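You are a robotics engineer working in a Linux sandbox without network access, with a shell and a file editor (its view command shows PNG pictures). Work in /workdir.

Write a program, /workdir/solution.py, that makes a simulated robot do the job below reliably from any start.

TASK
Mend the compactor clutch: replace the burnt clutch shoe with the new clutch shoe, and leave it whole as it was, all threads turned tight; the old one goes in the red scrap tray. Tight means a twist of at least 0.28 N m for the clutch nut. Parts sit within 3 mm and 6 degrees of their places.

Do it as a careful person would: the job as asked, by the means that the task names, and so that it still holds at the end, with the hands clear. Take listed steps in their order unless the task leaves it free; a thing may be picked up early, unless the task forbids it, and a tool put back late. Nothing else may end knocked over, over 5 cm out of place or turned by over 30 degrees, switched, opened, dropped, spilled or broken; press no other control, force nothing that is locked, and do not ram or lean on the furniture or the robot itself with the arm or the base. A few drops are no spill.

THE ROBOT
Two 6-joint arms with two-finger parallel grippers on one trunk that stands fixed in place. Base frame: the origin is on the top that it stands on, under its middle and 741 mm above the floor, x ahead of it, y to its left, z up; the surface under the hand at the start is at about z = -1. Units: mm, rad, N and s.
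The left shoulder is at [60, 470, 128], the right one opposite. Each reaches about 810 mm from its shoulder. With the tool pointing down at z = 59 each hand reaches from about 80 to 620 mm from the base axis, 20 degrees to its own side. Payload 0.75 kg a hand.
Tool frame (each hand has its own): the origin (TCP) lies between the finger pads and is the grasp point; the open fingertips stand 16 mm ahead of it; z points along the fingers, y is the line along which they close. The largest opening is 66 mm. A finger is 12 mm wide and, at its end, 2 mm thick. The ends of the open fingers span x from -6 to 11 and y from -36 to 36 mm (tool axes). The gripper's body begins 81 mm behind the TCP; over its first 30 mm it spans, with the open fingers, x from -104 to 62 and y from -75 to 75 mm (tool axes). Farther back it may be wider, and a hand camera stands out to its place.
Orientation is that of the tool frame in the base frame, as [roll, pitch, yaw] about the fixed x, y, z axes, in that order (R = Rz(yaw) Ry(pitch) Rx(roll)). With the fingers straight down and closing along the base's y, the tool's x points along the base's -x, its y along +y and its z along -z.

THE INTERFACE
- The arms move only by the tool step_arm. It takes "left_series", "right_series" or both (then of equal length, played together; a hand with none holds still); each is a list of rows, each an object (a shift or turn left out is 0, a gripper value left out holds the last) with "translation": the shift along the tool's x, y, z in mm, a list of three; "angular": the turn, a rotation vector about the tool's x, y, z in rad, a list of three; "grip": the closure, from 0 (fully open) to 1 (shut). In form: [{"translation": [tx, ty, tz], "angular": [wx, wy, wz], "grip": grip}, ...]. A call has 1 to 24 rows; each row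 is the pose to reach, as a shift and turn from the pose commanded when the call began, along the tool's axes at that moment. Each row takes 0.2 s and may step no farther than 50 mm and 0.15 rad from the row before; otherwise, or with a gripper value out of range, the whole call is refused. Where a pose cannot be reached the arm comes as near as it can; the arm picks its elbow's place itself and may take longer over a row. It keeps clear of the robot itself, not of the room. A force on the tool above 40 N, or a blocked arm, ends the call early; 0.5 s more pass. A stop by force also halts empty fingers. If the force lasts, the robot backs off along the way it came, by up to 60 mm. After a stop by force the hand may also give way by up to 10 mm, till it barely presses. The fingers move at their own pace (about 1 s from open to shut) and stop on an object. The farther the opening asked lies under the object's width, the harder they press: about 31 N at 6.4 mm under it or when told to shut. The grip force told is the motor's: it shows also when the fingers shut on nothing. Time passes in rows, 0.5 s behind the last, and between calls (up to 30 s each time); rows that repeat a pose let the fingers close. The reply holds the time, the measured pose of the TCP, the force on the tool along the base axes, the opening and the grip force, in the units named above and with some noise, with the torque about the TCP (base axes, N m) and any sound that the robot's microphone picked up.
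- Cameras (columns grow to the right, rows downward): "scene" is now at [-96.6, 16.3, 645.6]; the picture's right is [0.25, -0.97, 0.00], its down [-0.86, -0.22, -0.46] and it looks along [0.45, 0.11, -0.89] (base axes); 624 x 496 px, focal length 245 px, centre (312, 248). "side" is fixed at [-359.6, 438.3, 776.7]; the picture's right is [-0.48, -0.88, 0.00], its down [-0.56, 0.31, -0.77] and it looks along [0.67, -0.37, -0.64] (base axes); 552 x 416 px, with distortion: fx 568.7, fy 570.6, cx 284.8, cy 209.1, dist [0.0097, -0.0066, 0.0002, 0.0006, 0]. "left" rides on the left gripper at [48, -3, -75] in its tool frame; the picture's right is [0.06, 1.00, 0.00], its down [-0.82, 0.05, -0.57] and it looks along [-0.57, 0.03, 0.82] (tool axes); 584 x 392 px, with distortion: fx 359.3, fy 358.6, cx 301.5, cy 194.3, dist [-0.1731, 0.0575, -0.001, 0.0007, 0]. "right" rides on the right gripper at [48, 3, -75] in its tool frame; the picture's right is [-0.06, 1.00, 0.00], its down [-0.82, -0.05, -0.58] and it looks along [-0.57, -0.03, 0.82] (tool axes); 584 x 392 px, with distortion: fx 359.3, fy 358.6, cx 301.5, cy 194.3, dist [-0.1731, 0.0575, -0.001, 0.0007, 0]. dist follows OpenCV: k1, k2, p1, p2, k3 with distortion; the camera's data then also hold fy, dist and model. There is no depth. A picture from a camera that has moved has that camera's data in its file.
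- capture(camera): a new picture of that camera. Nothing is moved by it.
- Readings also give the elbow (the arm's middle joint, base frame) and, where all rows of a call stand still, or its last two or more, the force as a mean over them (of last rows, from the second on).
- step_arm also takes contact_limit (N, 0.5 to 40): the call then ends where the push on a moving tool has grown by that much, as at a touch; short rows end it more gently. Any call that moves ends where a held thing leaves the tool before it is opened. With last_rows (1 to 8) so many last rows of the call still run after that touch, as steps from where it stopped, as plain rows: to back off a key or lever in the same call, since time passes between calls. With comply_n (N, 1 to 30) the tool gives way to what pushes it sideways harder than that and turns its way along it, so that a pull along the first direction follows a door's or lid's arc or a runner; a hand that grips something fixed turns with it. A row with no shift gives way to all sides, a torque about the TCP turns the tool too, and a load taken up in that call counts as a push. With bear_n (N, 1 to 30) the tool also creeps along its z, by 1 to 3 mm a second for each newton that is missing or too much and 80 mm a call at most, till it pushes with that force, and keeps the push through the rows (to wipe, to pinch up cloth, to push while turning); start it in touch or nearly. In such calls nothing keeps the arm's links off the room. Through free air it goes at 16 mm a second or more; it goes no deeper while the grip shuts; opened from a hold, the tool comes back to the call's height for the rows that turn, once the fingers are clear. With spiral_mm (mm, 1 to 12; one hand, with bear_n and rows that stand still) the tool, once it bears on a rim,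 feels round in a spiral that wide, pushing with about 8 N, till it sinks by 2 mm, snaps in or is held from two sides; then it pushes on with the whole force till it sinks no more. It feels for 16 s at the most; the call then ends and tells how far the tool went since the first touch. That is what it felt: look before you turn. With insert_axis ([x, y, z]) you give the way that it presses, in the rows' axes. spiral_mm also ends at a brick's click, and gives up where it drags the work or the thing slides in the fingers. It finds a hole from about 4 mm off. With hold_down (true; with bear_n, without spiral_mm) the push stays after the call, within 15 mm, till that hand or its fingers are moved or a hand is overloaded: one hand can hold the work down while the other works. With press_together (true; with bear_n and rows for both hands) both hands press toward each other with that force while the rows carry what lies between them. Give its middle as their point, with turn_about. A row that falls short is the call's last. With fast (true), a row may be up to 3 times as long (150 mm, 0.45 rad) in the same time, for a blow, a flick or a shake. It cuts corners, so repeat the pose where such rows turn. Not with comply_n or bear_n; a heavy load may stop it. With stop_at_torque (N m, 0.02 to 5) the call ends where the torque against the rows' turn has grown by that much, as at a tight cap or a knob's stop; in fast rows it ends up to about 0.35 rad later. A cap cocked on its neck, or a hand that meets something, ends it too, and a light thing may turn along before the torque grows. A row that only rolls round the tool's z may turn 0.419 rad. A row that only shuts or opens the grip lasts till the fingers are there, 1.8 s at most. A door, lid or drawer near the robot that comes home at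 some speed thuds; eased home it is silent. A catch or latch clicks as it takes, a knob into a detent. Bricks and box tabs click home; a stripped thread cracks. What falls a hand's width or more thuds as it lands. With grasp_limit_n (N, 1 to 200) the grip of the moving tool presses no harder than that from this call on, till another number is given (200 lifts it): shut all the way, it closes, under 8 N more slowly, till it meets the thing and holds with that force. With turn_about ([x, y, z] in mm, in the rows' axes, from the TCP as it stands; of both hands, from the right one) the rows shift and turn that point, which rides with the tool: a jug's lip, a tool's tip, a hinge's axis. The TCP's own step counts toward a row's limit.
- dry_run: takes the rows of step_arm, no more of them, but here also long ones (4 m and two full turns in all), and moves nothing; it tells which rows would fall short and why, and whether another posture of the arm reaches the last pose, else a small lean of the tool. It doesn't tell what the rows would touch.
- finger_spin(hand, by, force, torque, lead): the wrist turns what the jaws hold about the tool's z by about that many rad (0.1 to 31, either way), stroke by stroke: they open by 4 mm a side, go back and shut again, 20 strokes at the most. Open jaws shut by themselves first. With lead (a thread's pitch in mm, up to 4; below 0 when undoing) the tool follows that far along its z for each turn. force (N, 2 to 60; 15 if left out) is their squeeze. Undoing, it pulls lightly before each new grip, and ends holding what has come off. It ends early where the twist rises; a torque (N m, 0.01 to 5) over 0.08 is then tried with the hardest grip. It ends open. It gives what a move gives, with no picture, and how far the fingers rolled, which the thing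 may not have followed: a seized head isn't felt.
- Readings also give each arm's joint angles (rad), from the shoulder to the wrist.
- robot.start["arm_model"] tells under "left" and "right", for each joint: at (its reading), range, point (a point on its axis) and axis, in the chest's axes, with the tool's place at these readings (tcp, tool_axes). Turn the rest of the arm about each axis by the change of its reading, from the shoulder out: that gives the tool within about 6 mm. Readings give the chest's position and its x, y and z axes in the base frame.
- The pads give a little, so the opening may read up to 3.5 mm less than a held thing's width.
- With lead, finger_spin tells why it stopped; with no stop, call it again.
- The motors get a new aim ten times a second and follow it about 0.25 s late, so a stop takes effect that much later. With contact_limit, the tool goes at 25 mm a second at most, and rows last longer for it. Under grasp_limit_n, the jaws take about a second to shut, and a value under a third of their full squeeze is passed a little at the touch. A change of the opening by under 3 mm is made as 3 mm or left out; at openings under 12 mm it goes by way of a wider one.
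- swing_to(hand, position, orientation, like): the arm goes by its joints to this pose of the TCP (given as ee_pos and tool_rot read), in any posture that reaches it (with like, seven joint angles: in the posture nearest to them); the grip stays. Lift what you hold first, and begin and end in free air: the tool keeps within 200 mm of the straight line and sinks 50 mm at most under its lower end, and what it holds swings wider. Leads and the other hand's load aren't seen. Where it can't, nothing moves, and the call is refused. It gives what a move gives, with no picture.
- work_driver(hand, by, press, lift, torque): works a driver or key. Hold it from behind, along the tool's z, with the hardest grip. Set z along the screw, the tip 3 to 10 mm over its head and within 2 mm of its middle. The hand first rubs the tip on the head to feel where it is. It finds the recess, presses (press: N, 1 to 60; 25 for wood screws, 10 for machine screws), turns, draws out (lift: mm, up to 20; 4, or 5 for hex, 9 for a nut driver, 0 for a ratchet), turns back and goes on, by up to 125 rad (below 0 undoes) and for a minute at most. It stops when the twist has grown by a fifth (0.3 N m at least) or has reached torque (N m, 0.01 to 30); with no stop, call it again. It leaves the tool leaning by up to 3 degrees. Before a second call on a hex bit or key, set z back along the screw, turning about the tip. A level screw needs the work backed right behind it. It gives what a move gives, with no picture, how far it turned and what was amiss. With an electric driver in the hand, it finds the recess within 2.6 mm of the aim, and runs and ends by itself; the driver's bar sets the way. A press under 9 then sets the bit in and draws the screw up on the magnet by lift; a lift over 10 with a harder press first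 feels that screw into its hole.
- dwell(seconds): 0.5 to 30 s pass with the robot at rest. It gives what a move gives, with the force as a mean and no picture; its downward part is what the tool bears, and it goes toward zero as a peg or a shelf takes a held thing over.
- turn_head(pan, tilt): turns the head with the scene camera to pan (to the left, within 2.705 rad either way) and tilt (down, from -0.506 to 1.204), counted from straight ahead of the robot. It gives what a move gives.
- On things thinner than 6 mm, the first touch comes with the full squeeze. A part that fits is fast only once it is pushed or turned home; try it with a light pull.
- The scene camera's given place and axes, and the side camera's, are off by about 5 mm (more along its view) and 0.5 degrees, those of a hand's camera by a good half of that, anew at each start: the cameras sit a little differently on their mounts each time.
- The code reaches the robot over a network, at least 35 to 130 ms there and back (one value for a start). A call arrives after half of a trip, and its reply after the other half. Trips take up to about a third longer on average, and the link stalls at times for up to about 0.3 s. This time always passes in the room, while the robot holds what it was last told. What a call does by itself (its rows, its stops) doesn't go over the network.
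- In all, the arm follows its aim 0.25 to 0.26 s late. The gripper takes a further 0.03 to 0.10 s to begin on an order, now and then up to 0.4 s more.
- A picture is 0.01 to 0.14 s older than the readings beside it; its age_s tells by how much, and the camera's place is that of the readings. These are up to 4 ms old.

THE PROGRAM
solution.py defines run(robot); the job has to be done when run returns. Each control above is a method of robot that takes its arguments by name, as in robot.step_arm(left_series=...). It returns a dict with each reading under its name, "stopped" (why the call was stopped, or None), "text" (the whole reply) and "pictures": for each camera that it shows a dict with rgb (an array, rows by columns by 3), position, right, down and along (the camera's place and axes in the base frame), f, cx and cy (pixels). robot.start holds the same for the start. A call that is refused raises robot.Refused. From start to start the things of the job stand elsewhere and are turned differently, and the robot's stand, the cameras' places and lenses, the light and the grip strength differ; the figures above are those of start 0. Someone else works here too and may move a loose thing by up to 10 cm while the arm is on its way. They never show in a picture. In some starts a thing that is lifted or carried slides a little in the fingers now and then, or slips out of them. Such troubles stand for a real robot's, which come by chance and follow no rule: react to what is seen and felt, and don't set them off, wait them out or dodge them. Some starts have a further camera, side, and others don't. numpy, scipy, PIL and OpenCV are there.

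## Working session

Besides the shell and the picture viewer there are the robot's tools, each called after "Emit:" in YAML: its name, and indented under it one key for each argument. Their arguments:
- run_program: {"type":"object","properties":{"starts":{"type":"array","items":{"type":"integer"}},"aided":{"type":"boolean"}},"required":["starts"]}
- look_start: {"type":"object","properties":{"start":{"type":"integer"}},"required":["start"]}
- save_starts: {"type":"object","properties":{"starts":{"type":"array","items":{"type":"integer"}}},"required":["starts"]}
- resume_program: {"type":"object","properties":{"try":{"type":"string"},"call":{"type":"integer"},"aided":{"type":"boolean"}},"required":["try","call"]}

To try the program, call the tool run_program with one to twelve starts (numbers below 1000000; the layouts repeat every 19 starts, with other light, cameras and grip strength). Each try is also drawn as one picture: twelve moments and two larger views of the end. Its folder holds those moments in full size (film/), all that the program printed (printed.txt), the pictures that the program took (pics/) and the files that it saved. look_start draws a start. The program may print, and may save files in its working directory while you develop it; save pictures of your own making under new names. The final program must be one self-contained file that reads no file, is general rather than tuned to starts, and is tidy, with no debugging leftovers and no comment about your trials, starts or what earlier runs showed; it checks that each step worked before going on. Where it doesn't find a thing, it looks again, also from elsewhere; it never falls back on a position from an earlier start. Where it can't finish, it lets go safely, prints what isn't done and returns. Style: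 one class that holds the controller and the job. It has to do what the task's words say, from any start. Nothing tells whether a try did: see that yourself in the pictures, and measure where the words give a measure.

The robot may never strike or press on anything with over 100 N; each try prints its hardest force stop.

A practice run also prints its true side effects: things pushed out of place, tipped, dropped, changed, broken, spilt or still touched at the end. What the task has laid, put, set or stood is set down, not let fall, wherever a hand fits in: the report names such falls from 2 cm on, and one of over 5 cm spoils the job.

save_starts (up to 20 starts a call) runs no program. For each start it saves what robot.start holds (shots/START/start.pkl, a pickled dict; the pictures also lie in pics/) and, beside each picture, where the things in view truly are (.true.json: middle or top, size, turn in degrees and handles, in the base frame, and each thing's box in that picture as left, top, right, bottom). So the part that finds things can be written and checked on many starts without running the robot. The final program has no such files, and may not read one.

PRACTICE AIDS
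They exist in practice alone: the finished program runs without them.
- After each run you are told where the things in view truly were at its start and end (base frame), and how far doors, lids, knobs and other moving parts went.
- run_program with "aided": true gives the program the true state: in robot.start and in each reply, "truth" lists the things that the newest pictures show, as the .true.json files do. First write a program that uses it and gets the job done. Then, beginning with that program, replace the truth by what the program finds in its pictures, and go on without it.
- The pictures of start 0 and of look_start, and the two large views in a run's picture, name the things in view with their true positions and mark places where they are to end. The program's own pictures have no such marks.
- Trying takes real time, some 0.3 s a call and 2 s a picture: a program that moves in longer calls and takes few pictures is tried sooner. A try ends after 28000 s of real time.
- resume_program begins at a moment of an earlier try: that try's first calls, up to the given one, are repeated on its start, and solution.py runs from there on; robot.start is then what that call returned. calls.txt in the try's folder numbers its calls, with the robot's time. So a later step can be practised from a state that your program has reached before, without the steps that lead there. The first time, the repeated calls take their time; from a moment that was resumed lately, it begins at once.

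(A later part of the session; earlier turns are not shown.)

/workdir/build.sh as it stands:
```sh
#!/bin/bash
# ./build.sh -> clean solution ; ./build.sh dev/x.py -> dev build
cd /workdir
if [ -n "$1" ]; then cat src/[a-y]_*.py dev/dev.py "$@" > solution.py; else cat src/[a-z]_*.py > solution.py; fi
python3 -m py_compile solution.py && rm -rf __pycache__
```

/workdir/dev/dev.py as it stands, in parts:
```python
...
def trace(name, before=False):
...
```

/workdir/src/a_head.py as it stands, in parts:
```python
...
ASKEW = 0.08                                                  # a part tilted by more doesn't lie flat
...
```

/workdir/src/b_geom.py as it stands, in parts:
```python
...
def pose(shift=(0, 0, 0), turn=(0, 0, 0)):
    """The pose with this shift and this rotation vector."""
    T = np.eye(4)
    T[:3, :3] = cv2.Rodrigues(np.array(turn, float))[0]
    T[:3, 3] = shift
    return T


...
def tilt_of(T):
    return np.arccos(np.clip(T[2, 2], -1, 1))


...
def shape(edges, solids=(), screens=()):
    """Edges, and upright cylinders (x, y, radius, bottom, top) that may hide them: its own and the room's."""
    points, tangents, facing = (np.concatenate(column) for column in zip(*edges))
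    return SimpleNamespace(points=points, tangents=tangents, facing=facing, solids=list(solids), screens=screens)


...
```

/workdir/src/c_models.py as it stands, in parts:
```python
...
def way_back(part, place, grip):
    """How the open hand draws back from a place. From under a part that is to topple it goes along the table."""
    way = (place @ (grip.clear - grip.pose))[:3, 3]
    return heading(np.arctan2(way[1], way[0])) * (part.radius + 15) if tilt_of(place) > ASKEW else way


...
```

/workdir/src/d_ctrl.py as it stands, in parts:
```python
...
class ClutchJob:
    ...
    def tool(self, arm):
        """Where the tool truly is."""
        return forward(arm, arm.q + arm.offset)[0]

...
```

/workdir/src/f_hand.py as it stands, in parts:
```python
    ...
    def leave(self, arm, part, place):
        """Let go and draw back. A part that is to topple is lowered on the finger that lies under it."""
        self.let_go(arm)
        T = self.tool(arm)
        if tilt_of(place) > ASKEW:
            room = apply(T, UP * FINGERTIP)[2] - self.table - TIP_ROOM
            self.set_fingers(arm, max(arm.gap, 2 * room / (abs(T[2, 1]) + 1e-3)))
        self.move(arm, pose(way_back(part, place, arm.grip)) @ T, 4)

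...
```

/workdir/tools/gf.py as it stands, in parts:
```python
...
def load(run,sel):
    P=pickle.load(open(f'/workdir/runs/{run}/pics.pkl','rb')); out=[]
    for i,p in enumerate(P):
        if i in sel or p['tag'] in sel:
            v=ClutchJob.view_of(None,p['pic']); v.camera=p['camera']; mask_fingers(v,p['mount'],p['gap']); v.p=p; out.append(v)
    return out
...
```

```bash
cd /workdir && for s in 11 0 6 14; do echo == $s; awk '/UPSET/{f=1} f' runs/054_start$s/log.txt | grep -E "UPSET|FOUND|plan|TROUBLE|PIC (shut|leave)|!!|grasp" | sed -E 's/ +/ /g; s/plan cover on the table .*-> /plan /' | cut -c1-170 | awk '/FOUND/ && /t[01]$/ {next} /grasp/ && /gap3[0-4]/ {next} {print}'; done
```

```text
== 11
[264] UPSET cover
[295] FOUND cover calls 10 [ 137. -457. 10.] t180
[296] plan (right grip(w14 back[-0.38 0.66 -0.64] rest74 c3.0) on the table <[ 49.8 -168.2 16. ] y4 t34.0>) | r [ 116.2 -516.8 87.7] t0.6 F[-2. 0.6 0.1] Tz-0.02 gap65.5/0
[314] grasp cover -> None | r [ 118.9 -499.1 25.6] t51.0 F[-0.3 2.6 4.4] Tz0.05 gap10.1/21.0
[315] PIC shut 315 TRUE [ 176. -208. 48.] y-34.0 t178
[332] PIC leave 331 TRUE [-227. 140. 47.] y-25.0 t24 | r [-234.1 -66.2 41.8] t55.6 F[1. 1.7 3.8] Tz0.01 gap3.9/21.1 part[-258.3 -100.1 15.6] t34
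[347] UPSET cover
[374] FOUND cover calls 10 [ 14. -398. 9.] t180
[375] plan (right grip(w14 back[-0.66 -0.38 -0.64] rest74 c3.0) on the table <[ 48.2 -174.2 16. ] y-5 t34.0>) | r [ -33.9 -356.9 93.3] t0.8 F[1.2 0.3 0.3] Tz0.05 gap65.5/
[390] grasp cover -> None | r [ 4.9 -442.8 24.3] t50.5 F[ 0. -2.7 6.7] Tz0.01 gap10.5/21.0
[391] PIC shut 391 TRUE [ 52. -150. 49.] y-177.0 t179
[406] PIC leave 405 TRUE [-228. 139. 43.] y132.0 t24 | r [-234.6 -66.9 41.7] t56.2 F[-0.7 -3. 3.1] Tz0.0 gap3.5/20.6 part[-258.3 -100. 15.4] t33
[421] UPSET cover
[484] FOUND cover calls 42 [ -25. -471. 9.] t180
[485] plan (right grip(w14 back[-0.38 0.66 -0.64] rest74 c3.0) on the table <[ 49.8 -168.2 16. ] y4 t34.0>) | r [ -55.9 -528.7 88.9] t0.3 F[-0.8 1.1 -0.6] Tz-0.01 gap65.9
[503] grasp cover -> None | r [ -45.4 -513.3 24.2] t50.4 F[-1.2 0.2 5.8] Tz0.03 gap10.5/21.0
[504] PIC shut 504 TRUE [ 13. -225. 49.] y169.0 t179
[520] PIC leave 519 TRUE [-227. 140. 44.] y133.0 t24 | r [-234.3 -65.9 41.2] t55.6 F[0.7 2. 3.8] Tz0.0 gap3.5/21.0 part[-257.8 -99.2 14.2] t34
[535] UPSET cover
[564] FOUND cover calls 10 [ 24. -414. 9.] t180
[565] plan (right grip(w14 back[-0.66 0.38 -0.64] rest74 c3.0) on the table <[ 48.2 -169.8 16. ] y5 t34.0>) | r [ 7.7 -476.8 90.1] t0.6 F[-0.4 1.5 -0.4] Tz-0.05 gap65.9/0
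[583] grasp cover -> None | r [ 19.9 -458.2 24.1] t50.6 F[-1.2 -2.2 7.1] Tz0.02 gap10.9/21.2
[584] PIC shut 584 TRUE [ 62. -166. 49.] y107.0 t179
[600] PIC leave 599 TRUE [-227. 138. 43.] y-145.0 t24 | r [-236.1 -66.6 40.8] t55.9 F[ 0. -1.1 3.5] Tz0.01 gap3.9/20.6 part[-258.7 -100. 15.5] t34
== 0
[262] UPSET cover
[292] FOUND cover calls 11 [ 67. 494. 7.] t179
[293] plan (left grip(w14 back[-0.38 -0.66 -0.64] rest74 c3.0) on the table <[ 53.8 164.2 24.9] y-4 t34.0>) | l [ 28.8 439.8 94.5] t0.8 F[-0.3 -0.4 0.4] Tz-0.05 gap65.9/0
[309] grasp cover -> None | l [ 49.5 534. 21.6] t51.0 F[-1.8 2.7 8.7] Tz-0.03 gap10.4/31.1
[310] PIC shut 310 TRUE [209. 313. 48.] y-24.0 t179
[324] PIC leave 323 TRUE [-134. -51. 43.] y111.0 t20 | l [-225.6 105.8 41.5] t55.3 F[ 0.2 -0.5 3.6] Tz0.03 gap2.1/31.2 part[-263.1 123.2 15.5] t34
[339] UPSET cover
[367] UPSET cover
[396] FOUND cover calls 12 [ -5. 563. 7.] t179
[397] plan (left grip(w14 back[-0.38 0.66 -0.64] rest74 c3.0) on the table <[ 53.8 171.8 24.9] y4 t34.0>) | l [ 54. 528.6 92.9] t0.1 F[-1.9 -0.5 -0.3] Tz-0.01 gap65.9/0.1
[416] grasp cover -> None | l [-21.5 602.7 21.9] t50.9 F[-1.1 2.5 7.1] Tz-0.03 gap10.2/31.1
[417] PIC shut 417 TRUE [138. 381. 48.] y-37.0 t179
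[436] PIC leave 435 TRUE [-126. -57. 44.] y125.0 t22 | l [-225.1 104.8 39.5] t55.8 F[0. 0.5 5.1] Tz0.05 gap4.2/31.2 part[-263.4 121.7 14.4] t33
[451] UPSET cover
[480] FOUND cover calls 10 [ -8. 525. 7.] t180
[481] plan (left grip(w14 back[ 0. 0.77 -0.64] rest74 c3.0) on the table <[ 56. 172.4 24.9] y-0 t34.0>) | l [-44.3 579.7 91.6] t0.5 F[-1.3 -1.4 0.1] Tz0.03 gap65.9/0.0
[498] grasp cover -> None | l [-20.3 566.8 21.7] t50.9 F[-1.4 2.6 8.3] Tz-0.03 gap10.9/31.5
[499] PIC shut 499 TRUE [135. 345. 48.] y-133.0 t179
[513] PIC leave 512 TRUE [-124. -57. 42.] y-140.0 t29 | l [-224.9 105.6 48.8] t55.7 F[ 3.3 -1.8 6.7] Tz0.01 gap2.9/30.5 part[-263. 121.9 23.5] t34
== 6
[259] UPSET cover
[290] FOUND cover calls 10 [ 87. -399. 9.] t179
[291] plan (right grip(w14 back[-0.66 0.38 -0.64] rest74 c3.0) on the table <[ 0.2 -185.8 16.2] y5 t34.0>) | r [ 80.9 -460.2 90.3] t0.6 F[-2.9 0.2 0.4] Tz0.0 gap65.5/0.1
[308] grasp cover -> None | r [ 85.3 -442.5 24.2] t51.6 F[-0.8 -1.5 6.5] Tz-0.03 gap10.8/20.6
[309] PIC shut 309 TRUE [ 39. -154. 48.] y-175.0 t178
[325] PIC leave 324 TRUE [-314. 77. 45.] y109.0 t23 | r [-223.2 -144.2 40. ] t55.7 F[ 2. -0.4 4.2] Tz0.06 gap3.9/21.2 part[-260.1 -161.4 15.2] t34
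[328] !! force [-2.3 -4.9 21.4]
[329] !! force [-5.2 -7. 22.5]
[340] UPSET cover
[370] FOUND cover calls 10 [ 25. -405. 9.] t180
[371] plan (right grip(w14 back[ 0.66 0.38 -0.64] rest74 c3.0) on the table <[ 7.8 -185.8 16.2] y-5 t34.0>) | r [ -24.2 -368.5 94.3] t0.7 F[ 1.8 0.4 -0.1] Tz-0.01 gap66.0
[388] grasp cover -> None | r [ 36. -450. 23.2] t51.0 F[ 0.3 -2.1 6.7] Tz0.06 gap11.5/21.5
[389] PIC shut 389 TRUE [ -23. -162. 49.] y-170.0 t180
[406] PIC leave 405 TRUE [-315. 76. 48.] y120.0 t24 | r [-222.8 -143.8 42. ] t55.9 F[1.8 0.7 3.8] Tz0.03 gap3.9/21.2 part[-259.1 -161.3 14.9] t34
[421] UPSET cover
[452] FOUND cover calls 10 [ 72. -403. 9.] t179
[453] plan (right grip(w14 back[-0.66 0.38 -0.64] rest74 c3.0) on the table <[ 0.2 -185.8 16.2] y5 t34.0>) | r [ 65.7 -464.3 92.8] t0.3 F[-0.5 0.3 -0.1] Tz-0.01 gap65.5/0
[470] grasp cover -> None | r [ 69.5 -448.3 23.4] t51.0 F[-0.3 -1.6 4.7] Tz0.04 gap11.0/21.1
[471] PIC shut 471 TRUE [ 23. -159. 48.] y-112.0 t179
[487] PIC leave 486 TRUE [-315. 76. 45.] y45.0 t23 | r [-222.8 -145. 40.5] t55.9 F[ 1.7 -2. 3.8] Tz0.04 gap3.7/21.1 part[-259.1 -161.6 13.9] t34
[502] UPSET cover
[532] FOUND cover calls 10 [ 74. -392. 9.] t179
[533] plan (right grip(w14 back[ 0.38 -0.66 -0.64] rest74 c3.0) on the table <[ 6.2 -191.8 16.2] y4 t34.0>) | r [ 71.5 -453.7 90.9] t0.3 F[-1.4 0.8 -0.4] Tz-0.02 gap66.0/
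[551] grasp cover -> None | r [ 74.6 -436. 23.8] t51.5 F[-0.3 -1.9 6.8] Tz0.02 gap11.3/20.8
[552] PIC shut 552 TRUE [ 25. -148. 48.] y19.0 t179
[569] PIC leave 568 TRUE [-314. 77. 43.] y-80.0 t24 | r [-223. -143.7 40.7] t55.4 F[1.3 1. 4.1] Tz0.01 gap3.9/21.1 part[-259.4 -161. 15.4] t34
== 14
[337] UPSET cover
[365] FOUND cover calls 10 [142. 455. 6.] t180
[366] plan (left grip(w14 back[ 0.66 -0.38 -0.64] rest74 c3.0) on the table <[287.8 613.8 19.5] y5 t34.0>) | l [111.3 515.7 88.6] t0.5 F[-2.1 -0.4 0. ] Tz0.04 gap66.0/0.0
[384] grasp cover -> None | l [114.9 491.2 19.4] t51.3 F[-1.7 2. 8. ] Tz0.01 gap10.8/28.0
[385] PIC shut 385 TRUE [349. 375. 48.] y106.0 t179
[398] PIC leave 397 TRUE [238. 438. 40.] y32.0 t31 | l [ 75.8 524.5 47.9] t55.5 F[2.7 0.7 7. ] Tz0.01 gap2.7/27.8 part[ 34.6 521.3 22.2] t34
[411] UPSET cover
[441] FOUND cover calls 11 [158. 450. 6.] t180
[442] plan (left grip(w14 back[-0.77 0. -0.64] rest74 c3.0) on the table <[287.6 600. 19.5] y0 t34.0>) | l [129.4 511.2 89.7] t0.6 F[-1.6 -1. -0.2] Tz0.09 gap66.0/0.0
[460] grasp cover -> None | l [133.7 488.3 19.1] t51.4 F[-2.4 1.9 7.9] Tz-0.05 gap10.8/27.9
[461] PIC shut 461 TRUE [366. 371. 48.] y115.0 t179
[478] PIC leave 477 TRUE [245. 422. 45.] y17.0 t26 | l [ 84.2 507. 40.4] t55.4 F[3. 0.7 5.1] Tz0.01 gap3.3/28.0 part[ 43.2 504.4 14.9] t34
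[492] UPSET cover
[522] FOUND cover calls 12 [ 1. 616. 8.] t179
[523] plan (left grip(w14 back[-0.38 -0.66 -0.64] rest74 c3.0) on the table <[301.8 592.2 19.5] y-4 t34.0>) | l [ 50.2 566.3 89.1] t0.6 F[-2.1 -0.7 -0.8] Tz-0.02 gap66.0/
[541] grasp cover -> None | l [ 27.1 574.7 22.4] t50.4 F[ 0.9 -2.8 7. ] Tz0.03 gap9.6/28.0
[542] PIC shut 542 TRUE [206. 534. 48.] y-63.0 t178
[544] !! step_arm stopped in row 9 (left hand): the held thing left the tool; the commanded pose is now the measured one
[544] TROUBLE in travel the cover slipped from the fingers | l [ 27.6 576.4 94.2] t50.7 F[-0.3 -0.7 -1.2] Tz-0.01 gap0.0/21.7
[556] FOUND cover calls 10 [ 8. 603. 8.] t179
[557] plan (left grip(w14 back[ 0. 0.77 -0.64] rest74 c3.0) on the table <[320. 596.4 19.5] y-0 t34.0>) | l [-36.5 550.2 92.7] t0.5 F[ 1.6 1.8 -0.5] Tz-0.05 gap66.0/0.1
[575] grasp cover -> None | l [ 47.5 577.7 21.2] t51.7 F[ 2.5 -2. 7. ] Tz0.0 gap9.9/27.5
[576] PIC shut 576 TRUE [212. 520. 47.] y-61.0 t178
[593] PIC leave 592 TRUE [276. 414. 42.] y151.0 t25 | l [ 47.1 538.2 40.4] t55.5 F[-0.8 2.5 5.7] Tz-0.01 gap3.6/28.1 part[ 65. 501.7 15.4] t34
[606] UPSET cover
[621] !! step_arm stopped in row 8 (left hand): the held thing left the tool; the commanded pose is now the measured one
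[621] TROUBLE in travel the cover slipped from the fingers | l [ 71.3 503. 60.4] t25.0 F[-0.3 -0.1 -0.5] Tz-0.02 gap0.0/0.1
[621] TROUBLE upset the cover slipped from the fingers
```

```bash
cd /workdir; awk -F'[][]' '$2>=320 && $2<=333' runs/054_start6/log.txt | cut -c1-200; python3 - <<'E'
import pickle
f=open('/workdir/runs/054_start6/p/trace.bin','rb')
import numpy as np
np.set_printoptions(precision=1,suppress=True)
while True:
    try: d=pickle.load(f)
    except EOFError: break
    if 318<=d['call']<=332 or 402<=d['call']<=412: print(d['call'],d['by'],d['F'],d['err'])
E
python3 - <<'E'
import pickle,cv2,numpy as np
ims=[]
for n in (308,324,405):
  for k in (n,n+1,n-1):
    try: d=pickle.load(open(f'/workdir/runs/054_start6/p/{k:04d}.pkl','rb'))
    except Exception: continue
    im=cv2.imdecode(d['png'],1); ims.append(cv2.resize(im,(400,290)))
while len(ims)%3: ims.append(ims[0]*0)
cv2.imwrite('/workdir/view/a.png',np.vstack([np.hstack(ims[i:i+3]) for i in range(0,len(ims),3)]))
E
```

```text
[323]  slide to (-20) -> -19.39 | r [-223.2 -144.2   40. ] t55.7 F[ 2.  -0.4  4.2] Tz0.06 gap3.9/21.2 part[-260.1 -161.4   15.2]
[325]  PIC leave 324 TRUE [-314.   77.   45.] y109.0 t23 | r [-223.2 -144.2   40. ] t55.7 F[ 2.  -0.4  4.2] Tz0.06 gap3.9/21.2 part[-260.1 -161.4   15.2] t34
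[327]  let_go  -> None | r [-223.5 -144.3   40.4] t55.8 F[-0.9 -0.7  0.7] Tz0.01 gap12.9/0.5
[328]  !! force [-2.3 -4.9 21.4]
[329]  !! force [-5.2 -7.  22.5]
[329] > find cover
[332]  travel <[  10.7 -248.4   81. ] y-79 t180.0> -> None | r [-254.6 -227.3   89.2] t0.4 F[ 1.1  2.1 -0.2] Tz0.01 gap66.0/0.0
[333]  where cover -> None | r [-254.6 -227.3   89.2] t0.4 F[ 1.1  2.1 -0.2] Tz0.01 gap66.0/0.0
[333]  see cover:up sup 0.95 n 226 [-262.  -161.7   -0.6] y1.2 t0.1
318 slide [1.6 0.8 2.1] [-0.2  0.2  1.7]
319 slide [1.5 1.2 3.8] [-0.4  0.4  2.7]
320 slide [1.6 1.6 4.4] [-0.6  0.2  1.6]
321 slide [ 1.6 -0.1  4.4] [-0.4  0.6  1. ]
322 slide [1.1 0.6 4.1] [-0.6  0.6  1.7]
323 slide [ 2.  -0.4  4.2] [-0.7  0.5  0.8]
329 glide [-5.2 -7.  22.5] [-9.7  1.2 13.4]
330 glide [-0.1  0.4 -1.5] [-1.3  0.2 -2.1]
332 glide [ 1.1  2.1 -0.2] [ 1.8 -2.8 -1.2]
402 slide [ 1.9 -0.8  3.1] [-0.  -0.3  2.3]
403 slide [ 0.9 -0.3  3.4] [0.4 0.4 2.1]
404 slide [1.8 0.7 3.8] [0.3 0.5 2.3]
410 glide [-2.8 -3.2  6.7] [-4.3  0.4  3.7]
411 glide [-0.2  0.1 -1.9] [-0.4 -0.6 -5. ]
```

View /workdir/view/a.png

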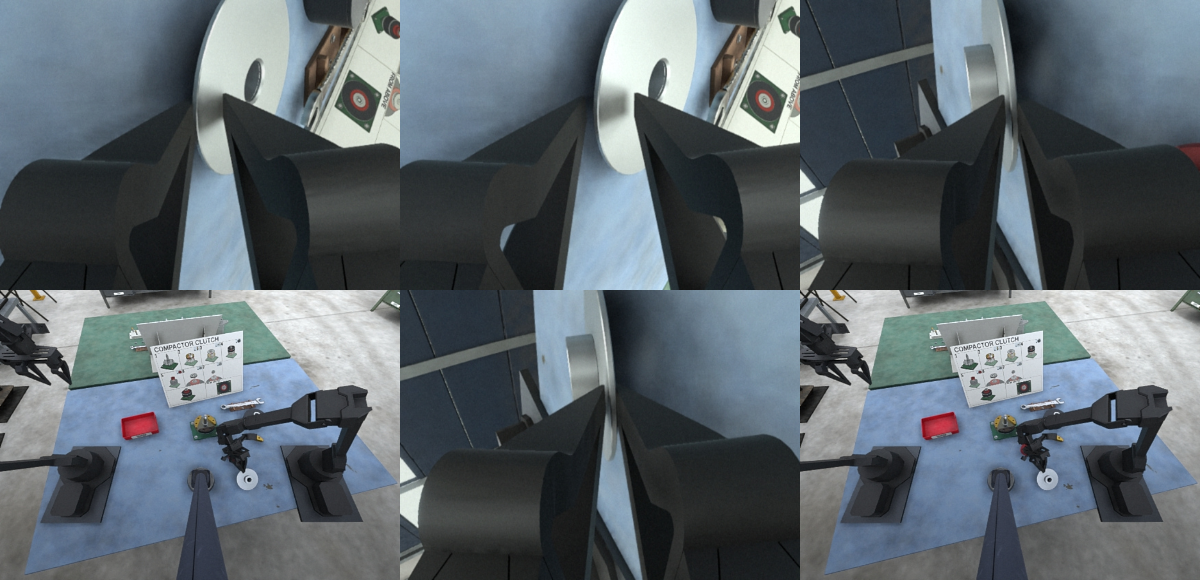

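```bash
cd /workdir && python3 - <<'E'
import glob
def S(a,b):
    fs=[f for f in glob.glob('src/*.py') if a in open(f).read()]; assert len(fs)==1,(a,fs)
    s=open(fs[0]).read(); assert s.count(a)==1; open(fs[0],'w').write(s.replace(a,b))
S('''        T = self.tool(arm)
        if tilt_of(place) > ASKEW:
            room =''','''        if tilt_of(place) > ASKEW:
            T = self.tool(arm)
            room =''')
S('''pose(way_back(part, place, arm.grip)) @ T, 4)''','''pose(way_back(part, place, arm.grip)) @ self.tool(arm), 4)''')
E
tail -c 120 src/b_geom.py | od -c | tail -3; head -c 20 src/c_models.py | od -c | head -2; tail -c 20 src/a_head.py | od -c | tail -3; head -c 10 src/b_geom.py | od -c
python3 - <<'E'
import glob
for f in sorted(glob.glob('/workdir/src/[a-z]_*.py')):
    s=open(f).read(); print(f, repr(s[:25]), repr(s[-15:]))
E
```

```text
0000140   )   ,       n   p   .   u   i   n   t   8   )   )       >    
0000160   0   ]       =       0  \n  \n
0000170
0000000  \n  \n   #       -   -   -   -   -   -   -   -   -   -   -   -
0000020   -   -   -   -
0000000       m   u   c   h   ,       f   o   r       a       m   a   r
0000020   g   i   n  \n
0000024
0000000  \n   #       -   -   -   -   -   -   -
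0000012
/workdir/src/a_head.py '"""Replace the burnt shoe' ', for a margin\n'
/workdir/src/b_geom.py '\n# ----------------------' 't8)) > 0] = 0\n\n'
/workdir/src/c_models.py '\n\n# ---------------------' 'oops(part, up)\n'
/workdir/src/d_ctrl.py '\n\nclass Trouble(Exception' 'elf.arm = None\n'
/workdir/src/e_look.py '\n    # ------------------' '(radius, arms)\n'
/workdir/src/f_hand.py '\n    # ------------------' '         raise\n'
/workdir/src/g_job.py '\n    # ------------------' 's {trouble}.")\n'
/workdir/src/z_run.py '\n\ndef run(robot):\n    Clu' 'b(robot).run()\n'
```

```bash
cd /workdir && python3 - <<'E'
s=open('src/b_geom.py').read(); open('src/b_geom.py','w').write('\n'+s[:-1])
E
./build.sh && cp -r src old/src_v055 && awk 'length>120' solution.py; python3 -m pyflakes solution.py 2>&1 | head; diff -r old/src_v053 src | grep '^[<>]' | cut -c1-125
```

```text
python3.13: No module named pyflakes
> SCOOP = np.radians(40)                                        # slant of the fingers against a level rim
> 
< 
<     is the same. two_faced: whether its outline is the same when it is turned over.
>     is the same. two_faced: whether its outline is the same when it is turned over. rim: the hold
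>     by a rim that stands off the table then.
<         clearness=0.68, yaws=[0.0], turns=np.arange(12) * np.pi / 6, two_faced=False, is_shoe=False)
>         clearness=0.68, yaws=[0.0], turns=np.arange(12) * np.pi / 6, two_faced=False, is_shoe=False, rim=None)
<     yield new_part("cover", with_underside(model, [ring(45.8, 0), ring(10.2, 0)]), holds, 2.0, 67)
>     yield new_part("cover", with_underside(model, [ring(45.8, 0), ring(10.2, 0)]), holds, 2.0, 67,
>                    rim=edge_hold(38, 2.4, 6))
<     right it.
>     right it. lifted: the grip that it becomes if the part swings in the fingers.
<     return SimpleNamespace(pose=tool, clear=pose(way * length) @ tool, hold=hold, rest=rest, cost=cost, plain=plain)
>     return SimpleNamespace(pose=tool, clear=pose(way * length) @ tool, hold=hold, rest=rest, cost=cost, plain=plain,
>                            lifted=None)
> def tool_at(hold, turn, side, tilt=0.0, lean=0.0):
>     """The tool's pose in the part's frame for a hold."""
>     frame = upright((0, 0, 0), turn) @ hold.frame @ pose(turn=(0, tilt, 0)) @ downward((0, 0, 0), side * np.pi / 2)
>     return frame @ pose(turn=(0, lean, 0)) @ pose((-hold.pad, 0, hold.depth - FINGERTIP))
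> 
> 
> def scoops(part, up):
>     """The grips on a disc that lies on its boss: one finger goes aslant under the rim, and the lift sets it square."""
>     for turn, side in product(part.turns, (1, -1)):
>         lifted = new_grip(part, part.rim, tool_at(part.rim, turn, side), heading(turn), False)
>         grip = new_grip(part, varied(part.rim, width=14), tool_at(part.rim, turn, side, SCOOP), up, False)
>         yield varied(grip, clear=grip.pose @ pose(UP * -22), cost=lifted.cost, lifted=lifted)
> 
> 
<         frame = upright((0, 0, 0), turn) @ hold.frame @ pose(turn=(0, tilt, 0))
<             tool = frame @ downward((0, 0, 0), side * np.pi / 2) @ pose(turn=(0, lean, 0))
<             tool = tool @ pose((-hold.pad, 0, hold.depth - FINGERTIP))
>             tool = tool_at(hold, turn, side, tilt, lean)
>     if part.rim and tilt_of(T) > np.pi - ASKEW:
>         yield from scoops(part, up)
<             return arm, grip, TABLE, self.choose_spot(part, [arm], grip)
>             return arm, grip, TABLE, self.choose_spot(part, [arm], grip.lifted or grip)
<         return arm, grip, TABLE, self.choose_spot(part, [arm, sequel[0]], grip)
>         return arm, grip, TABLE, self.choose_spot(part, [arm, sequel[0]], grip.lifted or grip)
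<         if not -3.5 < arm.gap - arm.grip.hold.width < 3:
>         taken, arm.grip = arm.grip, arm.grip.lifted or arm.grip
>         if not arm.grip.hold.width - 3.5 < arm.gap < taken.hold.width + 3:
>         part.pose = part.pose @ taken.pose @ inverse(arm.grip.pose)
<         T = self.tool(arm)
>             T = self.tool(arm)
<         self.move(arm, pose(way_back(part, place, arm.grip)) @ T, 4)
>         self.move(arm, pose(way_back(part, place, arm.grip)) @ self.tool(arm), 4)
<         for _ in range(9):
>         for tries_left in range(16, -1, -1):
>                 if not tries_left:
>                     break
```

Emit:
run_program:
  starts: [148,149,150,151,152,153,154,155,156,157,158,159]

```text
start 148: the program ran to its end; ended at 1252 s after 733 calls; force stops 0; side effects: none; picture: runs/055_start148/film.png
truly, at the start (base frame, mm): clutch shoe middle [342.0, 54.0, 9.0], turned 109.0 degrees; clutch drum middle [337.0, -71.0, 78.0], turned -76.0 degrees; belt sheave middle [337.0, -71.0, 96.0], turned -76.0 degrees; cup washer middle [337.0, -71.0, 112.0], turned -76.0 degrees; clutch nut middle [337.0, -71.0, 124.0], turned -112.0 degrees; red scrap tray top [342.0, 240.0, 3.0], turned -72.0 degrees; scrap tray middle [342.0, 240.0, 17.0], turned -72.0 degrees; spanner middle [494.0, -263.0, 18.0], turned -76.0 degrees; leaflet middle [630.0, -17.0, 132.0], turned -68.0 degrees
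truly, at the end (base frame, mm): clutch shoe middle [300.0, -80.0, 55.0], turned -166.0 degrees; clutch shoe middle [364.0, -98.0, 55.0], turned -46.0 degrees; clutch shoe middle [348.0, -34.0, 55.0], turned 74.0 degrees; shoe cover middle [337.0, -71.0, 74.0], turned -74.0 degrees; clutch drum middle [337.0, -70.0, 78.0], turned -78.0 degrees; belt sheave middle [337.0, -71.0, 96.0], turned -82.0 degrees; cup washer middle [337.0, -70.0, 112.0], turned -93.0 degrees; clutch nut middle [337.0, -71.0, 121.0], turned -76.0 degrees; burnt clutch shoe middle [345.0, 243.0, 13.0], turned -70.0 degrees; red scrap tray top [342.0, 240.0, 3.0], turned -72.0 degrees; scrap tray middle [342.0, 240.0, 17.0], turned -72.0 degrees; spanner middle [494.0, -263.0, 18.0], turned -76.0 degrees

start 149: the program ran to its end; ended at 1248 s after 711 calls; force stops 0; side effects: none; picture: runs/055_start149/film.png
truly, at the start (base frame, mm): clutch shoe middle [282.0, -289.0, 8.0], turned 174.0 degrees; clutch drum middle [309.0, 18.0, 77.0], turned -77.0 degrees; belt sheave middle [309.0, 18.0, 95.0], turned -77.0 degrees; cup washer middle [309.0, 18.0, 111.0], turned -77.0 degrees; clutch nut middle [309.0, 18.0, 122.0], turned 73.0 degrees; red scrap tray top [321.0, 328.0, 2.0], turned -73.0 degrees; spanner middle [461.0, -179.0, 17.0], turned -77.0 degrees; scrap tray middle [321.0, 328.0, 15.0], turned -73.0 degrees; leaflet middle [617.0, -7.0, 130.0], turned -86.0 degrees
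truly, at the end (base frame, mm): clutch shoe middle [271.0, 9.0, 54.0], turned -167.0 degrees; clutch drum middle [309.0, 18.0, 77.0], turned 9.0 degrees; belt sheave middle [309.0, 18.0, 95.0], turned -81.0 degrees; cup washer middle [309.0, 18.0, 111.0], turned -92.0 degrees; clutch nut middle [309.0, 18.0, 120.0], turned 48.0 degrees; burnt clutch shoe middle [334.0, 337.0, 12.0], turned -75.0 degrees; red scrap tray top [321.0, 328.0, 2.0], turned -73.0 degrees; scrap tray middle [321.0, 328.0, 15.0], turned -73.0 degrees; spanner middle [461.0, -179.0, 17.0], turned -77.0 degrees

start 150: the program ran to its end; ended at 1344 s after 756 calls; force stops 0; side effects: none; picture: runs/055_start150/film.png
truly, at the start (base frame, mm): clutch shoe middle [8.0, -205.0, 1.0], turned -81.0 degrees; clutch drum middle [230.0, -187.0, 70.0], turned -103.0 degrees; belt sheave middle [230.0, -187.0, 88.0], turned -103.0 degrees; cup washer middle [230.0, -187.0, 104.0], turned -103.0 degrees; clutch nut middle [230.0, -187.0, 114.0], turned 157.0 degrees; red scrap tray top [377.0, 86.0, -5.0], turned -99.0 degrees; leaflet middle [467.0, -362.0, 123.0], turned -109.0 degrees; spanner middle [279.0, -431.0, 10.0], turned -103.0 degrees
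truly, at the end (base frame, mm): clutch shoe middle [192.0, -178.0, 47.0], turned 167.0 degrees; shoe cover middle [230.0, -187.0, 66.0], turned -103.0 degrees; clutch drum middle [230.0, -187.0, 70.0], turned -107.0 degrees; belt sheave middle [230.0, -188.0, 88.0], turned -106.0 degrees; cup washer middle [230.0, -187.0, 104.0], turned -117.0 degrees; clutch nut middle [230.0, -187.0, 113.0], turned 44.0 degrees; burnt clutch shoe middle [378.0, 82.0, 5.0], turned -101.0 degrees; red scrap tray top [378.0, 85.0, -5.0], turned -99.0 degrees; spanner middle [279.0, -431.0, 10.0], turned -103.0 degrees; leaflet middle [467.0, -362.0, 123.0], turned -109.0 degrees

start 151: the program ran to its end; ended at 2021 s after 971 calls; force stops 0; side effects: none; picture: runs/055_start151/film.png
truly, at the start (base frame, mm): clutch shoe middle [94.0, -22.0, 5.0], turned 29.0 degrees; clutch drum middle [252.0, 72.0, 74.0], turned -78.0 degrees; belt sheave middle [252.0, 72.0, 92.0], turned -78.0 degrees; cup washer middle [252.0, 72.0, 108.0], turned -78.0 degrees; clutch nut middle [252.0, 72.0, 120.0], turned -136.0 degrees; red scrap tray top [268.0, 382.0, -1.0], turned -74.0 degrees; scrap tray middle [268.0, 382.0, 12.0], turned -74.0 degrees; leaflet middle [529.0, 213.0, 127.0], turned -81.0 degrees
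truly, at the end (base frame, mm): clutch shoe middle [214.0, 63.0, 51.0], turned -168.0 degrees; clutch drum middle [252.0, 72.0, 74.0], turned -80.0 degrees; belt sheave middle [252.0, 72.0, 92.0], turned -80.0 degrees; cup washer middle [252.0, 71.0, 108.0], turned -91.0 degrees; clutch nut middle [252.0, 72.0, 117.0], turned 163.0 degrees; burnt clutch shoe middle [265.0, 385.0, 9.0], turned -74.0 degrees; red scrap tray top [268.0, 382.0, -1.0], turned -74.0 degrees; scrap tray middle [268.0, 382.0, 12.0], turned -74.0 degrees; leaflet middle [529.0, 213.0, 127.0], turned -81.0 degrees; spanner middle [401.0, -127.0, 14.0], turned -78.0 degrees

start 152: the program ran to its end; ended at 1331 s after 750 calls; force stops 0; side effects: none; picture: runs/055_start152/film.png
truly, at the start (base frame, mm): clutch shoe middle [263.0, -234.0, 9.0], turned 38.0 degrees; clutch drum middle [315.0, 45.0, 78.0], turned -76.0 degrees; belt sheave middle [315.0, 45.0, 96.0], turned -76.0 degrees; cup washer middle [315.0, 45.0, 112.0], turned -76.0 degrees; clutch nut middle [315.0, 45.0, 122.0], turned 52.0 degrees; red scrap tray top [319.0, 356.0, 3.0], turned -72.0 degrees; scrap tray middle [319.0, 356.0, 17.0], turned -72.0 degrees; spanner middle [473.0, -147.0, 18.0], turned -75.0 degrees; leaflet middle [620.0, 23.0, 132.0], turned -70.0 degrees
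truly, at the end (base frame, mm): clutch shoe middle [278.0, 36.0, 55.0], turned -165.0 degrees; clutch drum middle [316.0, 45.0, 78.0], turned -78.0 degrees; belt sheave middle [315.0, 45.0, 96.0], turned -51.0 degrees; cup washer middle [316.0, 45.0, 112.0], turned -90.0 degrees; clutch nut middle [315.0, 45.0, 121.0], turned -9.0 degrees; burnt clutch shoe middle [321.0, 362.0, 13.0], turned -69.0 degrees; red scrap tray top [319.0, 356.0, 3.0], turned -72.0 degrees; scrap tray middle [319.0, 356.0, 17.0], turned -72.0 degrees; spanner middle [473.0, -147.0, 18.0], turned -75.0 degrees

start 153: the program ran to its end; ended at 1305 s after 735 calls; force stops 0; side effects: none; picture: runs/055_start153/film.png
truly, at the start (base frame, mm): clutch shoe middle [252.0, 15.0, 0.0], turned -62.0 degrees; clutch drum middle [325.0, -87.0, 69.0], turned -75.0 degrees; belt sheave middle [325.0, -87.0, 87.0], turned -75.0 degrees; cup washer middle [325.0, -87.0, 103.0], turned -75.0 degrees; clutch nut middle [325.0, -87.0, 112.0], turned -75.0 degrees; red scrap tray top [325.0, 224.0, -6.0], turned -71.0 degrees; scrap tray middle [325.0, 224.0, 8.0], turned -71.0 degrees; leaflet middle [591.0, -104.0, 123.0], turned -77.0 degrees; spanner middle [485.0, -277.0, 9.0], turned -75.0 degrees
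truly, at the end (base frame, mm): clutch shoe middle [288.0, -96.0, 46.0], turned -166.0 degrees; clutch shoe middle [352.0, -114.0, 46.0], turned -45.0 degrees; clutch shoe middle [335.0, -50.0, 46.0], turned 75.0 degrees; clutch drum middle [325.0, -87.0, 69.0], turned -75.0 degrees; belt sheave middle [326.0, -87.0, 87.0], turned -79.0 degrees; cup washer middle [325.0, -87.0, 103.0], turned -58.0 degrees; clutch nut middle [325.0, -87.0, 112.0], turned 160.0 degrees; burnt clutch shoe middle [329.0, 216.0, 4.0], turned -70.0 degrees; red scrap tray top [325.0, 224.0, -6.0], turned -71.0 degrees; scrap tray middle [325.0, 224.0, 8.0], turned -71.0 degrees; spanner middle [485.0, -277.0, 9.0], turned -75.0 degrees

start 154: the program ran to its end; ended at 1402 s after 784 calls; force stops 0; side effects: none; picture: runs/055_start154/film.png
truly, at the start (base frame, mm): clutch shoe middle [421.0, 5.0, 8.0], turned -23.0 degrees; clutch drum middle [372.0, -115.0, 77.0], turned -80.0 degrees; belt sheave middle [372.0, -115.0, 95.0], turned -80.0 degrees; cup washer middle [372.0, -115.0, 111.0], turned -80.0 degrees; clutch nut middle [372.0, -115.0, 120.0], turned -80.0 degrees; red scrap tray top [399.0, 194.0, 2.0], turned -76.0 degrees; scrap tray middle [399.0, 194.0, 16.0], turned -76.0 degrees; spanner middle [514.0, -319.0, 17.0], turned -80.0 degrees; leaflet middle [673.0, -85.0, 131.0], turned -83.0 degrees
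truly, at the end (base frame, mm): clutch shoe middle [334.0, -121.0, 54.0], turned -170.0 degrees; clutch shoe middle [397.0, -144.0, 54.0], turned -50.0 degrees; clutch shoe middle [385.0, -79.0, 54.0], turned 70.0 degrees; clutch drum middle [372.0, -115.0, 77.0], turned -83.0 degrees; belt sheave middle [373.0, -115.0, 95.0], turned -79.0 degrees; cup washer middle [372.0, -115.0, 111.0], turned -37.0 degrees; clutch nut middle [372.0, -115.0, 120.0], turned 91.0 degrees; burnt clutch shoe middle [411.0, 206.0, 12.0], turned -75.0 degrees; red scrap tray top [408.0, 204.0, 2.0], turned -73.0 degrees; spanner middle [514.0, -319.0, 17.0], turned -80.0 degrees; scrap tray middle [408.0, 204.0, 16.0], turned -73.0 degrees

start 155: the program ran to its end; ended at 1332 s after 783 calls; force stops 0; side effects: none; picture: runs/055_start155/film.png
truly, at the start (base frame, mm): clutch shoe middle [236.0, -73.0, 9.0], turned 154.0 degrees; clutch drum middle [336.0, -111.0, 78.0], turned -93.0 degrees; belt sheave middle [336.0, -111.0, 96.0], turned -93.0 degrees; cup washer middle [336.0, -111.0, 112.0], turned -93.0 degrees; clutch nut middle [336.0, -111.0, 123.0], turned 32.0 degrees; red scrap tray top [432.0, 184.0, 3.0], turned -89.0 degrees; scrap tray middle [432.0, 184.0, 17.0], turned -89.0 degrees; spanner middle [429.0, -342.0, 18.0], turned -93.0 degrees; leaflet middle [623.0, -250.0, 132.0], turned -96.0 degrees
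truly, at the end (base frame, mm): clutch shoe middle [297.0, -109.0, 55.0], turned 177.0 degrees; clutch shoe middle [353.0, -145.0, 55.0], turned -62.0 degrees; clutch shoe middle [357.0, -79.0, 55.0], turned 57.0 degrees; shoe cover middle [336.0, -111.0, 74.0], turned -94.0 degrees; clutch drum middle [336.0, -111.0, 78.0], turned -63.0 degrees; belt sheave middle [336.0, -111.0, 96.0], turned -97.0 degrees; cup washer middle [336.0, -111.0, 112.0], turned -106.0 degrees; clutch nut middle [336.0, -111.0, 121.0], turned -15.0 degrees; burnt clutch shoe middle [445.0, 184.0, 13.0], turned -90.0 degrees; red scrap tray top [433.0, 184.0, 3.0], turned -89.0 degrees; spanner middle [429.0, -342.0, 18.0], turned -93.0 degrees; scrap tray middle [433.0, 184.0, 17.0], turned -89.0 degrees; leaflet middle [623.0, -250.0, 132.0], turned -96.0 degrees

start 156: the program ran to its end; ended at 1350 s after 770 calls; force stops 0; side effects: none; picture: runs/055_start156/film.png
truly, at the start (base frame, mm): clutch shoe middle [10.0, -127.0, 3.0], turned -130.0 degrees; clutch drum middle [295.0, -30.0, 72.0], turned -103.0 degrees; belt sheave middle [295.0, -30.0, 90.0], turned -103.0 degrees; cup washer middle [295.0, -30.0, 106.0], turned -103.0 degrees; clutch nut middle [295.0, -30.0, 117.0], turned 85.0 degrees; red scrap tray top [441.0, 244.0, -3.0], turned -99.0 degrees; scrap tray middle [441.0, 244.0, 10.0], turned -99.0 degrees; spanner middle [347.0, -273.0, 12.0], turned -103.0 degrees; leaflet middle [539.0, -158.0, 125.0], turned -103.0 degrees
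truly, at the end (base frame, mm): clutch shoe middle [258.0, -21.0, 49.0], turned 167.0 degrees; clutch drum middle [295.0, -30.0, 72.0], turned -106.0 degrees; belt sheave middle [295.0, -31.0, 90.0], turned -133.0 degrees; cup washer middle [295.0, -30.0, 106.0], turned -145.0 degrees; clutch nut middle [295.0, -30.0, 114.0], turned 55.0 degrees; burnt clutch shoe middle [446.0, 240.0, 7.0], turned -100.0 degrees; red scrap tray top [441.0, 244.0, -3.0], turned -99.0 degrees; spanner middle [347.0, -273.0, 12.0], turned -103.0 degrees; scrap tray middle [441.0, 244.0, 10.0], turned -99.0 degrees; leaflet middle [539.0, -158.0, 125.0], turned -103.0 degrees

start 157: the program ran to its end; ended at 1455 s after 833 calls; force stops 0; side effects: none; picture: runs/055_start157/film.png
truly, at the start (base frame, mm): clutch shoe middle [462.0, 39.0, 9.0], turned 75.0 degrees; clutch drum middle [361.0, -63.0, 78.0], turned -88.0 degrees; belt sheave middle [361.0, -63.0, 96.0], turned -88.0 degrees; cup washer middle [361.0, -63.0, 112.0], turned -88.0 degrees; clutch nut middle [361.0, -63.0, 123.0], turned 106.0 degrees; red scrap tray top [431.0, 239.0, 3.0], turned -84.0 degrees; scrap tray middle [431.0, 239.0, 16.0], turned -84.0 degrees; spanner middle [473.0, -284.0, 18.0], turned -88.0 degrees; leaflet middle [644.0, -123.0, 132.0], turned -93.0 degrees
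truly, at the end (base frame, mm): clutch shoe middle [322.0, -64.0, 55.0], turned -178.0 degrees; clutch drum middle [361.0, -63.0, 78.0], turned -116.0 degrees; belt sheave middle [361.0, -63.0, 96.0], turned -114.0 degrees; cup washer middle [361.0, -63.0, 112.0], turned -103.0 degrees; clutch nut middle [361.0, -63.0, 121.0], turned 108.0 degrees; burnt clutch shoe middle [440.0, 238.0, 13.0], turned -85.0 degrees; red scrap tray top [431.0, 239.0, 3.0], turned -84.0 degrees; spanner middle [473.0, -284.0, 18.0], turned -88.0 degrees; scrap tray middle [431.0, 239.0, 16.0], turned -84.0 degrees

start 158: the program ran to its end; ended at 1149 s after 656 calls; force stops 0; side effects: none; picture: runs/055_start158/film.png
truly, at the start (base frame, mm): clutch shoe middle [210.0, -254.0, 1.0], turned -20.0 degrees; clutch drum middle [266.0, -20.0, 70.0], turned -78.0 degrees; belt sheave middle [266.0, -20.0, 88.0], turned -78.0 degrees; cup washer middle [266.0, -20.0, 104.0], turned -78.0 degrees; clutch nut middle [266.0, -20.0, 116.0], turned -133.0 degrees; red scrap tray top [279.0, 290.0, -5.0], turned -74.0 degrees; spanner middle [417.0, -217.0, 10.0], turned -77.0 degrees; leaflet middle [560.0, -8.0, 123.0], turned -73.0 degrees; scrap tray middle [279.0, 290.0, 8.0], turned -74.0 degrees
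truly, at the end (base frame, mm): clutch shoe middle [228.0, -29.0, 47.0], turned -168.0 degrees; clutch drum middle [266.0, -20.0, 70.0], turned -79.0 degrees; belt sheave middle [267.0, -20.0, 88.0], turned -76.0 degrees; cup washer middle [266.0, -20.0, 104.0], turned -90.0 degrees; clutch nut middle [266.0, -20.0, 113.0], turned 174.0 degrees; burnt clutch shoe middle [279.0, 286.0, 5.0], turned -74.0 degrees; red scrap tray top [279.0, 290.0, -5.0], turned -74.0 degrees; scrap tray middle [279.0, 290.0, 8.0], turned -74.0 degrees; spanner middle [417.0, -217.0, 10.0], turned -77.0 degrees

start 159: the program ran to its end; ended at 1211 s after 719 calls; force stops 0; side effects: none; picture: runs/055_start159/film.png
truly, at the start (base frame, mm): clutch shoe middle [167.0, -228.0, 3.0], turned -109.0 degrees; clutch drum middle [251.0, -79.0, 72.0], turned -102.0 degrees; belt sheave middle [251.0, -79.0, 90.0], turned -102.0 degrees; cup washer middle [251.0, -79.0, 106.0], turned -102.0 degrees; clutch nut middle [251.0, -79.0, 118.0], turned 163.0 degrees; red scrap tray top [389.0, 199.0, -3.0], turned -98.0 degrees; scrap tray middle [389.0, 199.0, 11.0], turned -98.0 degrees; spanner middle [309.0, -320.0, 12.0], turned -101.0 degrees; leaflet middle [526.0, -191.0, 126.0], turned -102.0 degrees
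truly, at the end (base frame, mm): clutch shoe middle [213.0, -71.0, 49.0], turned 168.0 degrees; clutch drum middle [252.0, -79.0, 72.0], turned -104.0 degrees; belt sheave middle [252.0, -79.0, 90.0], turned -103.0 degrees; cup washer middle [252.0, -79.0, 106.0], turned -119.0 degrees; clutch nut middle [251.0, -79.0, 115.0], turned 112.0 degrees; burnt clutch shoe middle [389.0, 199.0, 7.0], turned -100.0 degrees; red scrap tray top [390.0, 199.0, -3.0], turned -98.0 degrees; spanner middle [309.0, -320.0, 12.0], turned -101.0 degrees; leaflet middle [526.0, -191.0, 126.0], turned -102.0 degrees; scrap tray middle [390.0, 199.0, 11.0], turned -98.0 degrees
```

```bash
cd /workdir; cat tools/ends.py; python3 tools/ends.py runs/055_start*; for s in $(seq 148 159); do echo -n "$s: "; ls runs/055_start$s/pics | grep png | sort -n | sed -E 's/^0*([0-9]+)_(.).*/\1\2/' | tr '\n' ' ' | wc -w; done; ls runs/055_start154/pics | grep png | sort -n | sed -E 's/^0*([0-9]+)_(.).*/\1\2/' | tr '\n' ' '; echo; ls runs/055_start151/pics | grep png | sort -n | sed -E 's/^0*([0-9]+)_(.).*/\1\2/' | tr '\n' ' '
```

```text
# ends.py run... -> tiles the last film frames
exec(open('/workdir/tools/lib.py').read())
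ims=[]
for r in sys.argv[1:]:
    im=cv2.imread(sorted(glob.glob(f'/workdir/runs/{r}/film/*.png'))[-1]); h,w=im.shape[:2]
    im=cv2.resize(im[int(.25*h):int(.8*h),int(.3*w):int(.85*w)],None,fx=1.5,fy=1.5,interpolation=cv2.INTER_CUBIC); cv2.putText(im,r,(3,16),0,.6,(255,255,255),2); ims.append(im)
tile(ims,3)
148: 107
149: 110
150: 108
151: 179
152: 112
153: 110
154: 117
155: 114
156: 112
157: 122
158: 100
159: 101
0l 0r 0s 0s 5s 7r 10r 12r 15r 19r 22r 26l 28l 31l 34l 40r 41s 46r 48r 62r 74r 84r 92r 101r 110r 121r 133r 145r 147r 149s 153r 169r 182r 184r 185s 189r 212r 214s 216r 218r 220r 221s 225r 249r 263r 265r 266s 270r 292r 304r 306r 307s 310r 311s 315r 330r 341r 349l 367l 369s 371l 374l 379l 390l 391s 394l 414l 416l 419s 422l 424l 425s 432r 444r 458r 462r 478r 494r 498r 502r 513r 541r 543r 546r 557r 587r 589r 594r 602r 623r 625r 630r 640r 661r 663r 668r 677r 695r 701r 709r 716r 724r 732r 739r 746r 761r 776r 778r 788r 790r 800r 802r 814r 816r 826r 828r 839r 
0l 0r 0s 0s 4s 6l 9l 11l 14l 18l 21l 26r 28r 31r 33r 37r 40r 42r 43s 51l 53l 64l 74l 84l 95l 105l 118l 132l 134l 135s 139l 154l 167l 169l 170s 174l 192l 204l 206l 207s 211l 235l 248l 250l 251s 255l 276l 289l 290s 295l 308l 321l 324l 325s 327l 331l 347l 348s 369l 372l 375s 378r 380r 381s 386r 395r 409r 410s 414r 426r 441r 449l 462l 479l 481l 485l 494l 526l 528l 533l 547l 579l 581l 585l 595l 616l 618l 622l 631l 650l 652l 654s 656l 658l 661l 664l 670r 674r 676r 678r 681r 684r 686r 690r 694s 696r 699r 701r 704r 707r 710r 713r 716r 719r 721r 723r 725r 727r 729s 731l 733l 735l 737l 740l 742l 744l 747l 751l 754l 758l 760l 764l 767l 772l 778r 781r 786l 789l 792l 794l 796l 802r 807r 809s 812r 815r 817r 819r 822r 825r 827r 829r 832r 837l 840l 844l 853l 869l 874l 886l 893l 901l 909l 916l 926l 942l 956l 958l 967l 969l 979l 982l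 992l 994l 1004l 1006l 1016l 1018l 1029l Traceback (most recent call last):
  File "/workdir/tools/ends.py", line 5, in <module>
    im=cv2.imread(sorted(glob.glob(f'/workdir/runs/{r}/film/*.png'))[-1]); h,w=im.shape[:2]
                  ~~~~~~~~~~~~~~~~~~~~~~~~~~~~~~~~~~~~~~~~~~~~~~~~~~^^^^
IndexError: list index out of range
```

View /workdir/view/a.png

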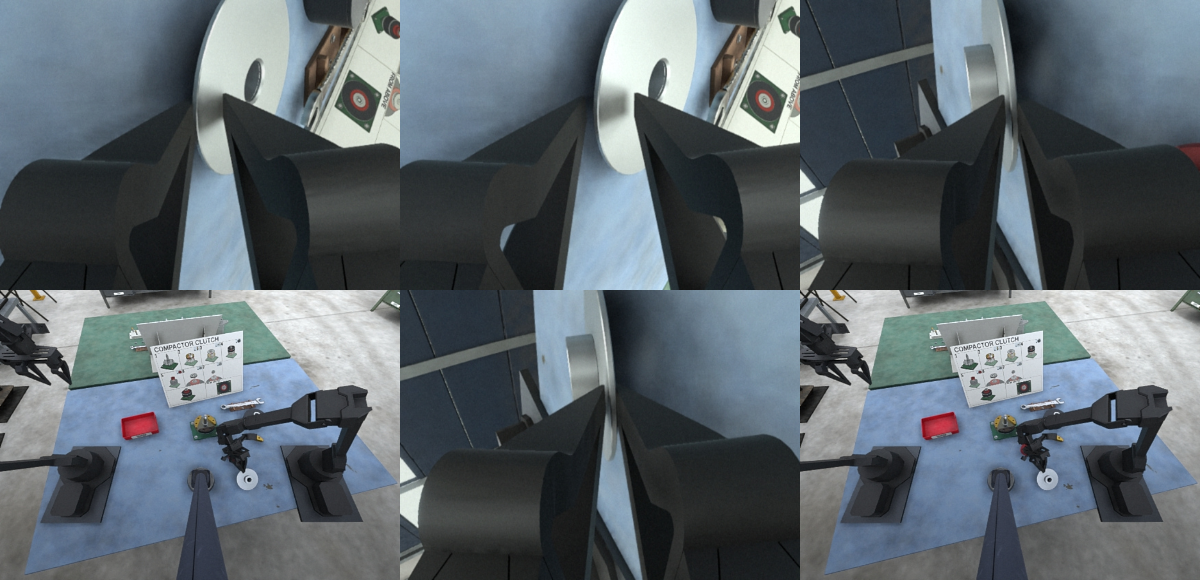

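```bash
cd /workdir && python3 - <<'E'
import cv2,glob,numpy as np
ims=[]
for s in range(148,160):
    im=cv2.imread(sorted(glob.glob(f'runs/055_start{s}/film/*.png'))[-1]); h,w=im.shape[:2]
    im=cv2.resize(im[int(.25*h):int(.68*h),int(.22*w):int(.8*w)],(330,196),interpolation=cv2.INTER_AREA); cv2.putText(im,str(s),(3,190),0,.6,(255,255,255),2); ims.append(im)
cv2.imwrite('view/ends.png',np.vstack([np.hstack(ims[i:i+4]) for i in range(0,12,4)]))
def tile(s,ns,out):
    ims=[]
    for n in ns:
        f=glob.glob(f'runs/055_start{s}/pics/{n:03d}_*.png')[0]; im=cv2.imread(f)
        if 'scene' in f: im=im[130:370,130:490]
        im=cv2.resize(im,(264,177),interpolation=cv2.INTER_AREA); cv2.putText(im,f'{s}/{n}',(3,170),0,.5,(0,255,255),1); ims.append(im)
    return [np.hstack(ims[i:i+5]) for i in range(0,len(ims),5)]
cv2.imwrite('view/b.png',np.vstack(tile(154,[349,367,369,371,379,390,391,394,414,419],0)+tile(151,[650,652,654,656,694,809,832,837,840,844],0)))
E
```

```text
(no output)
```

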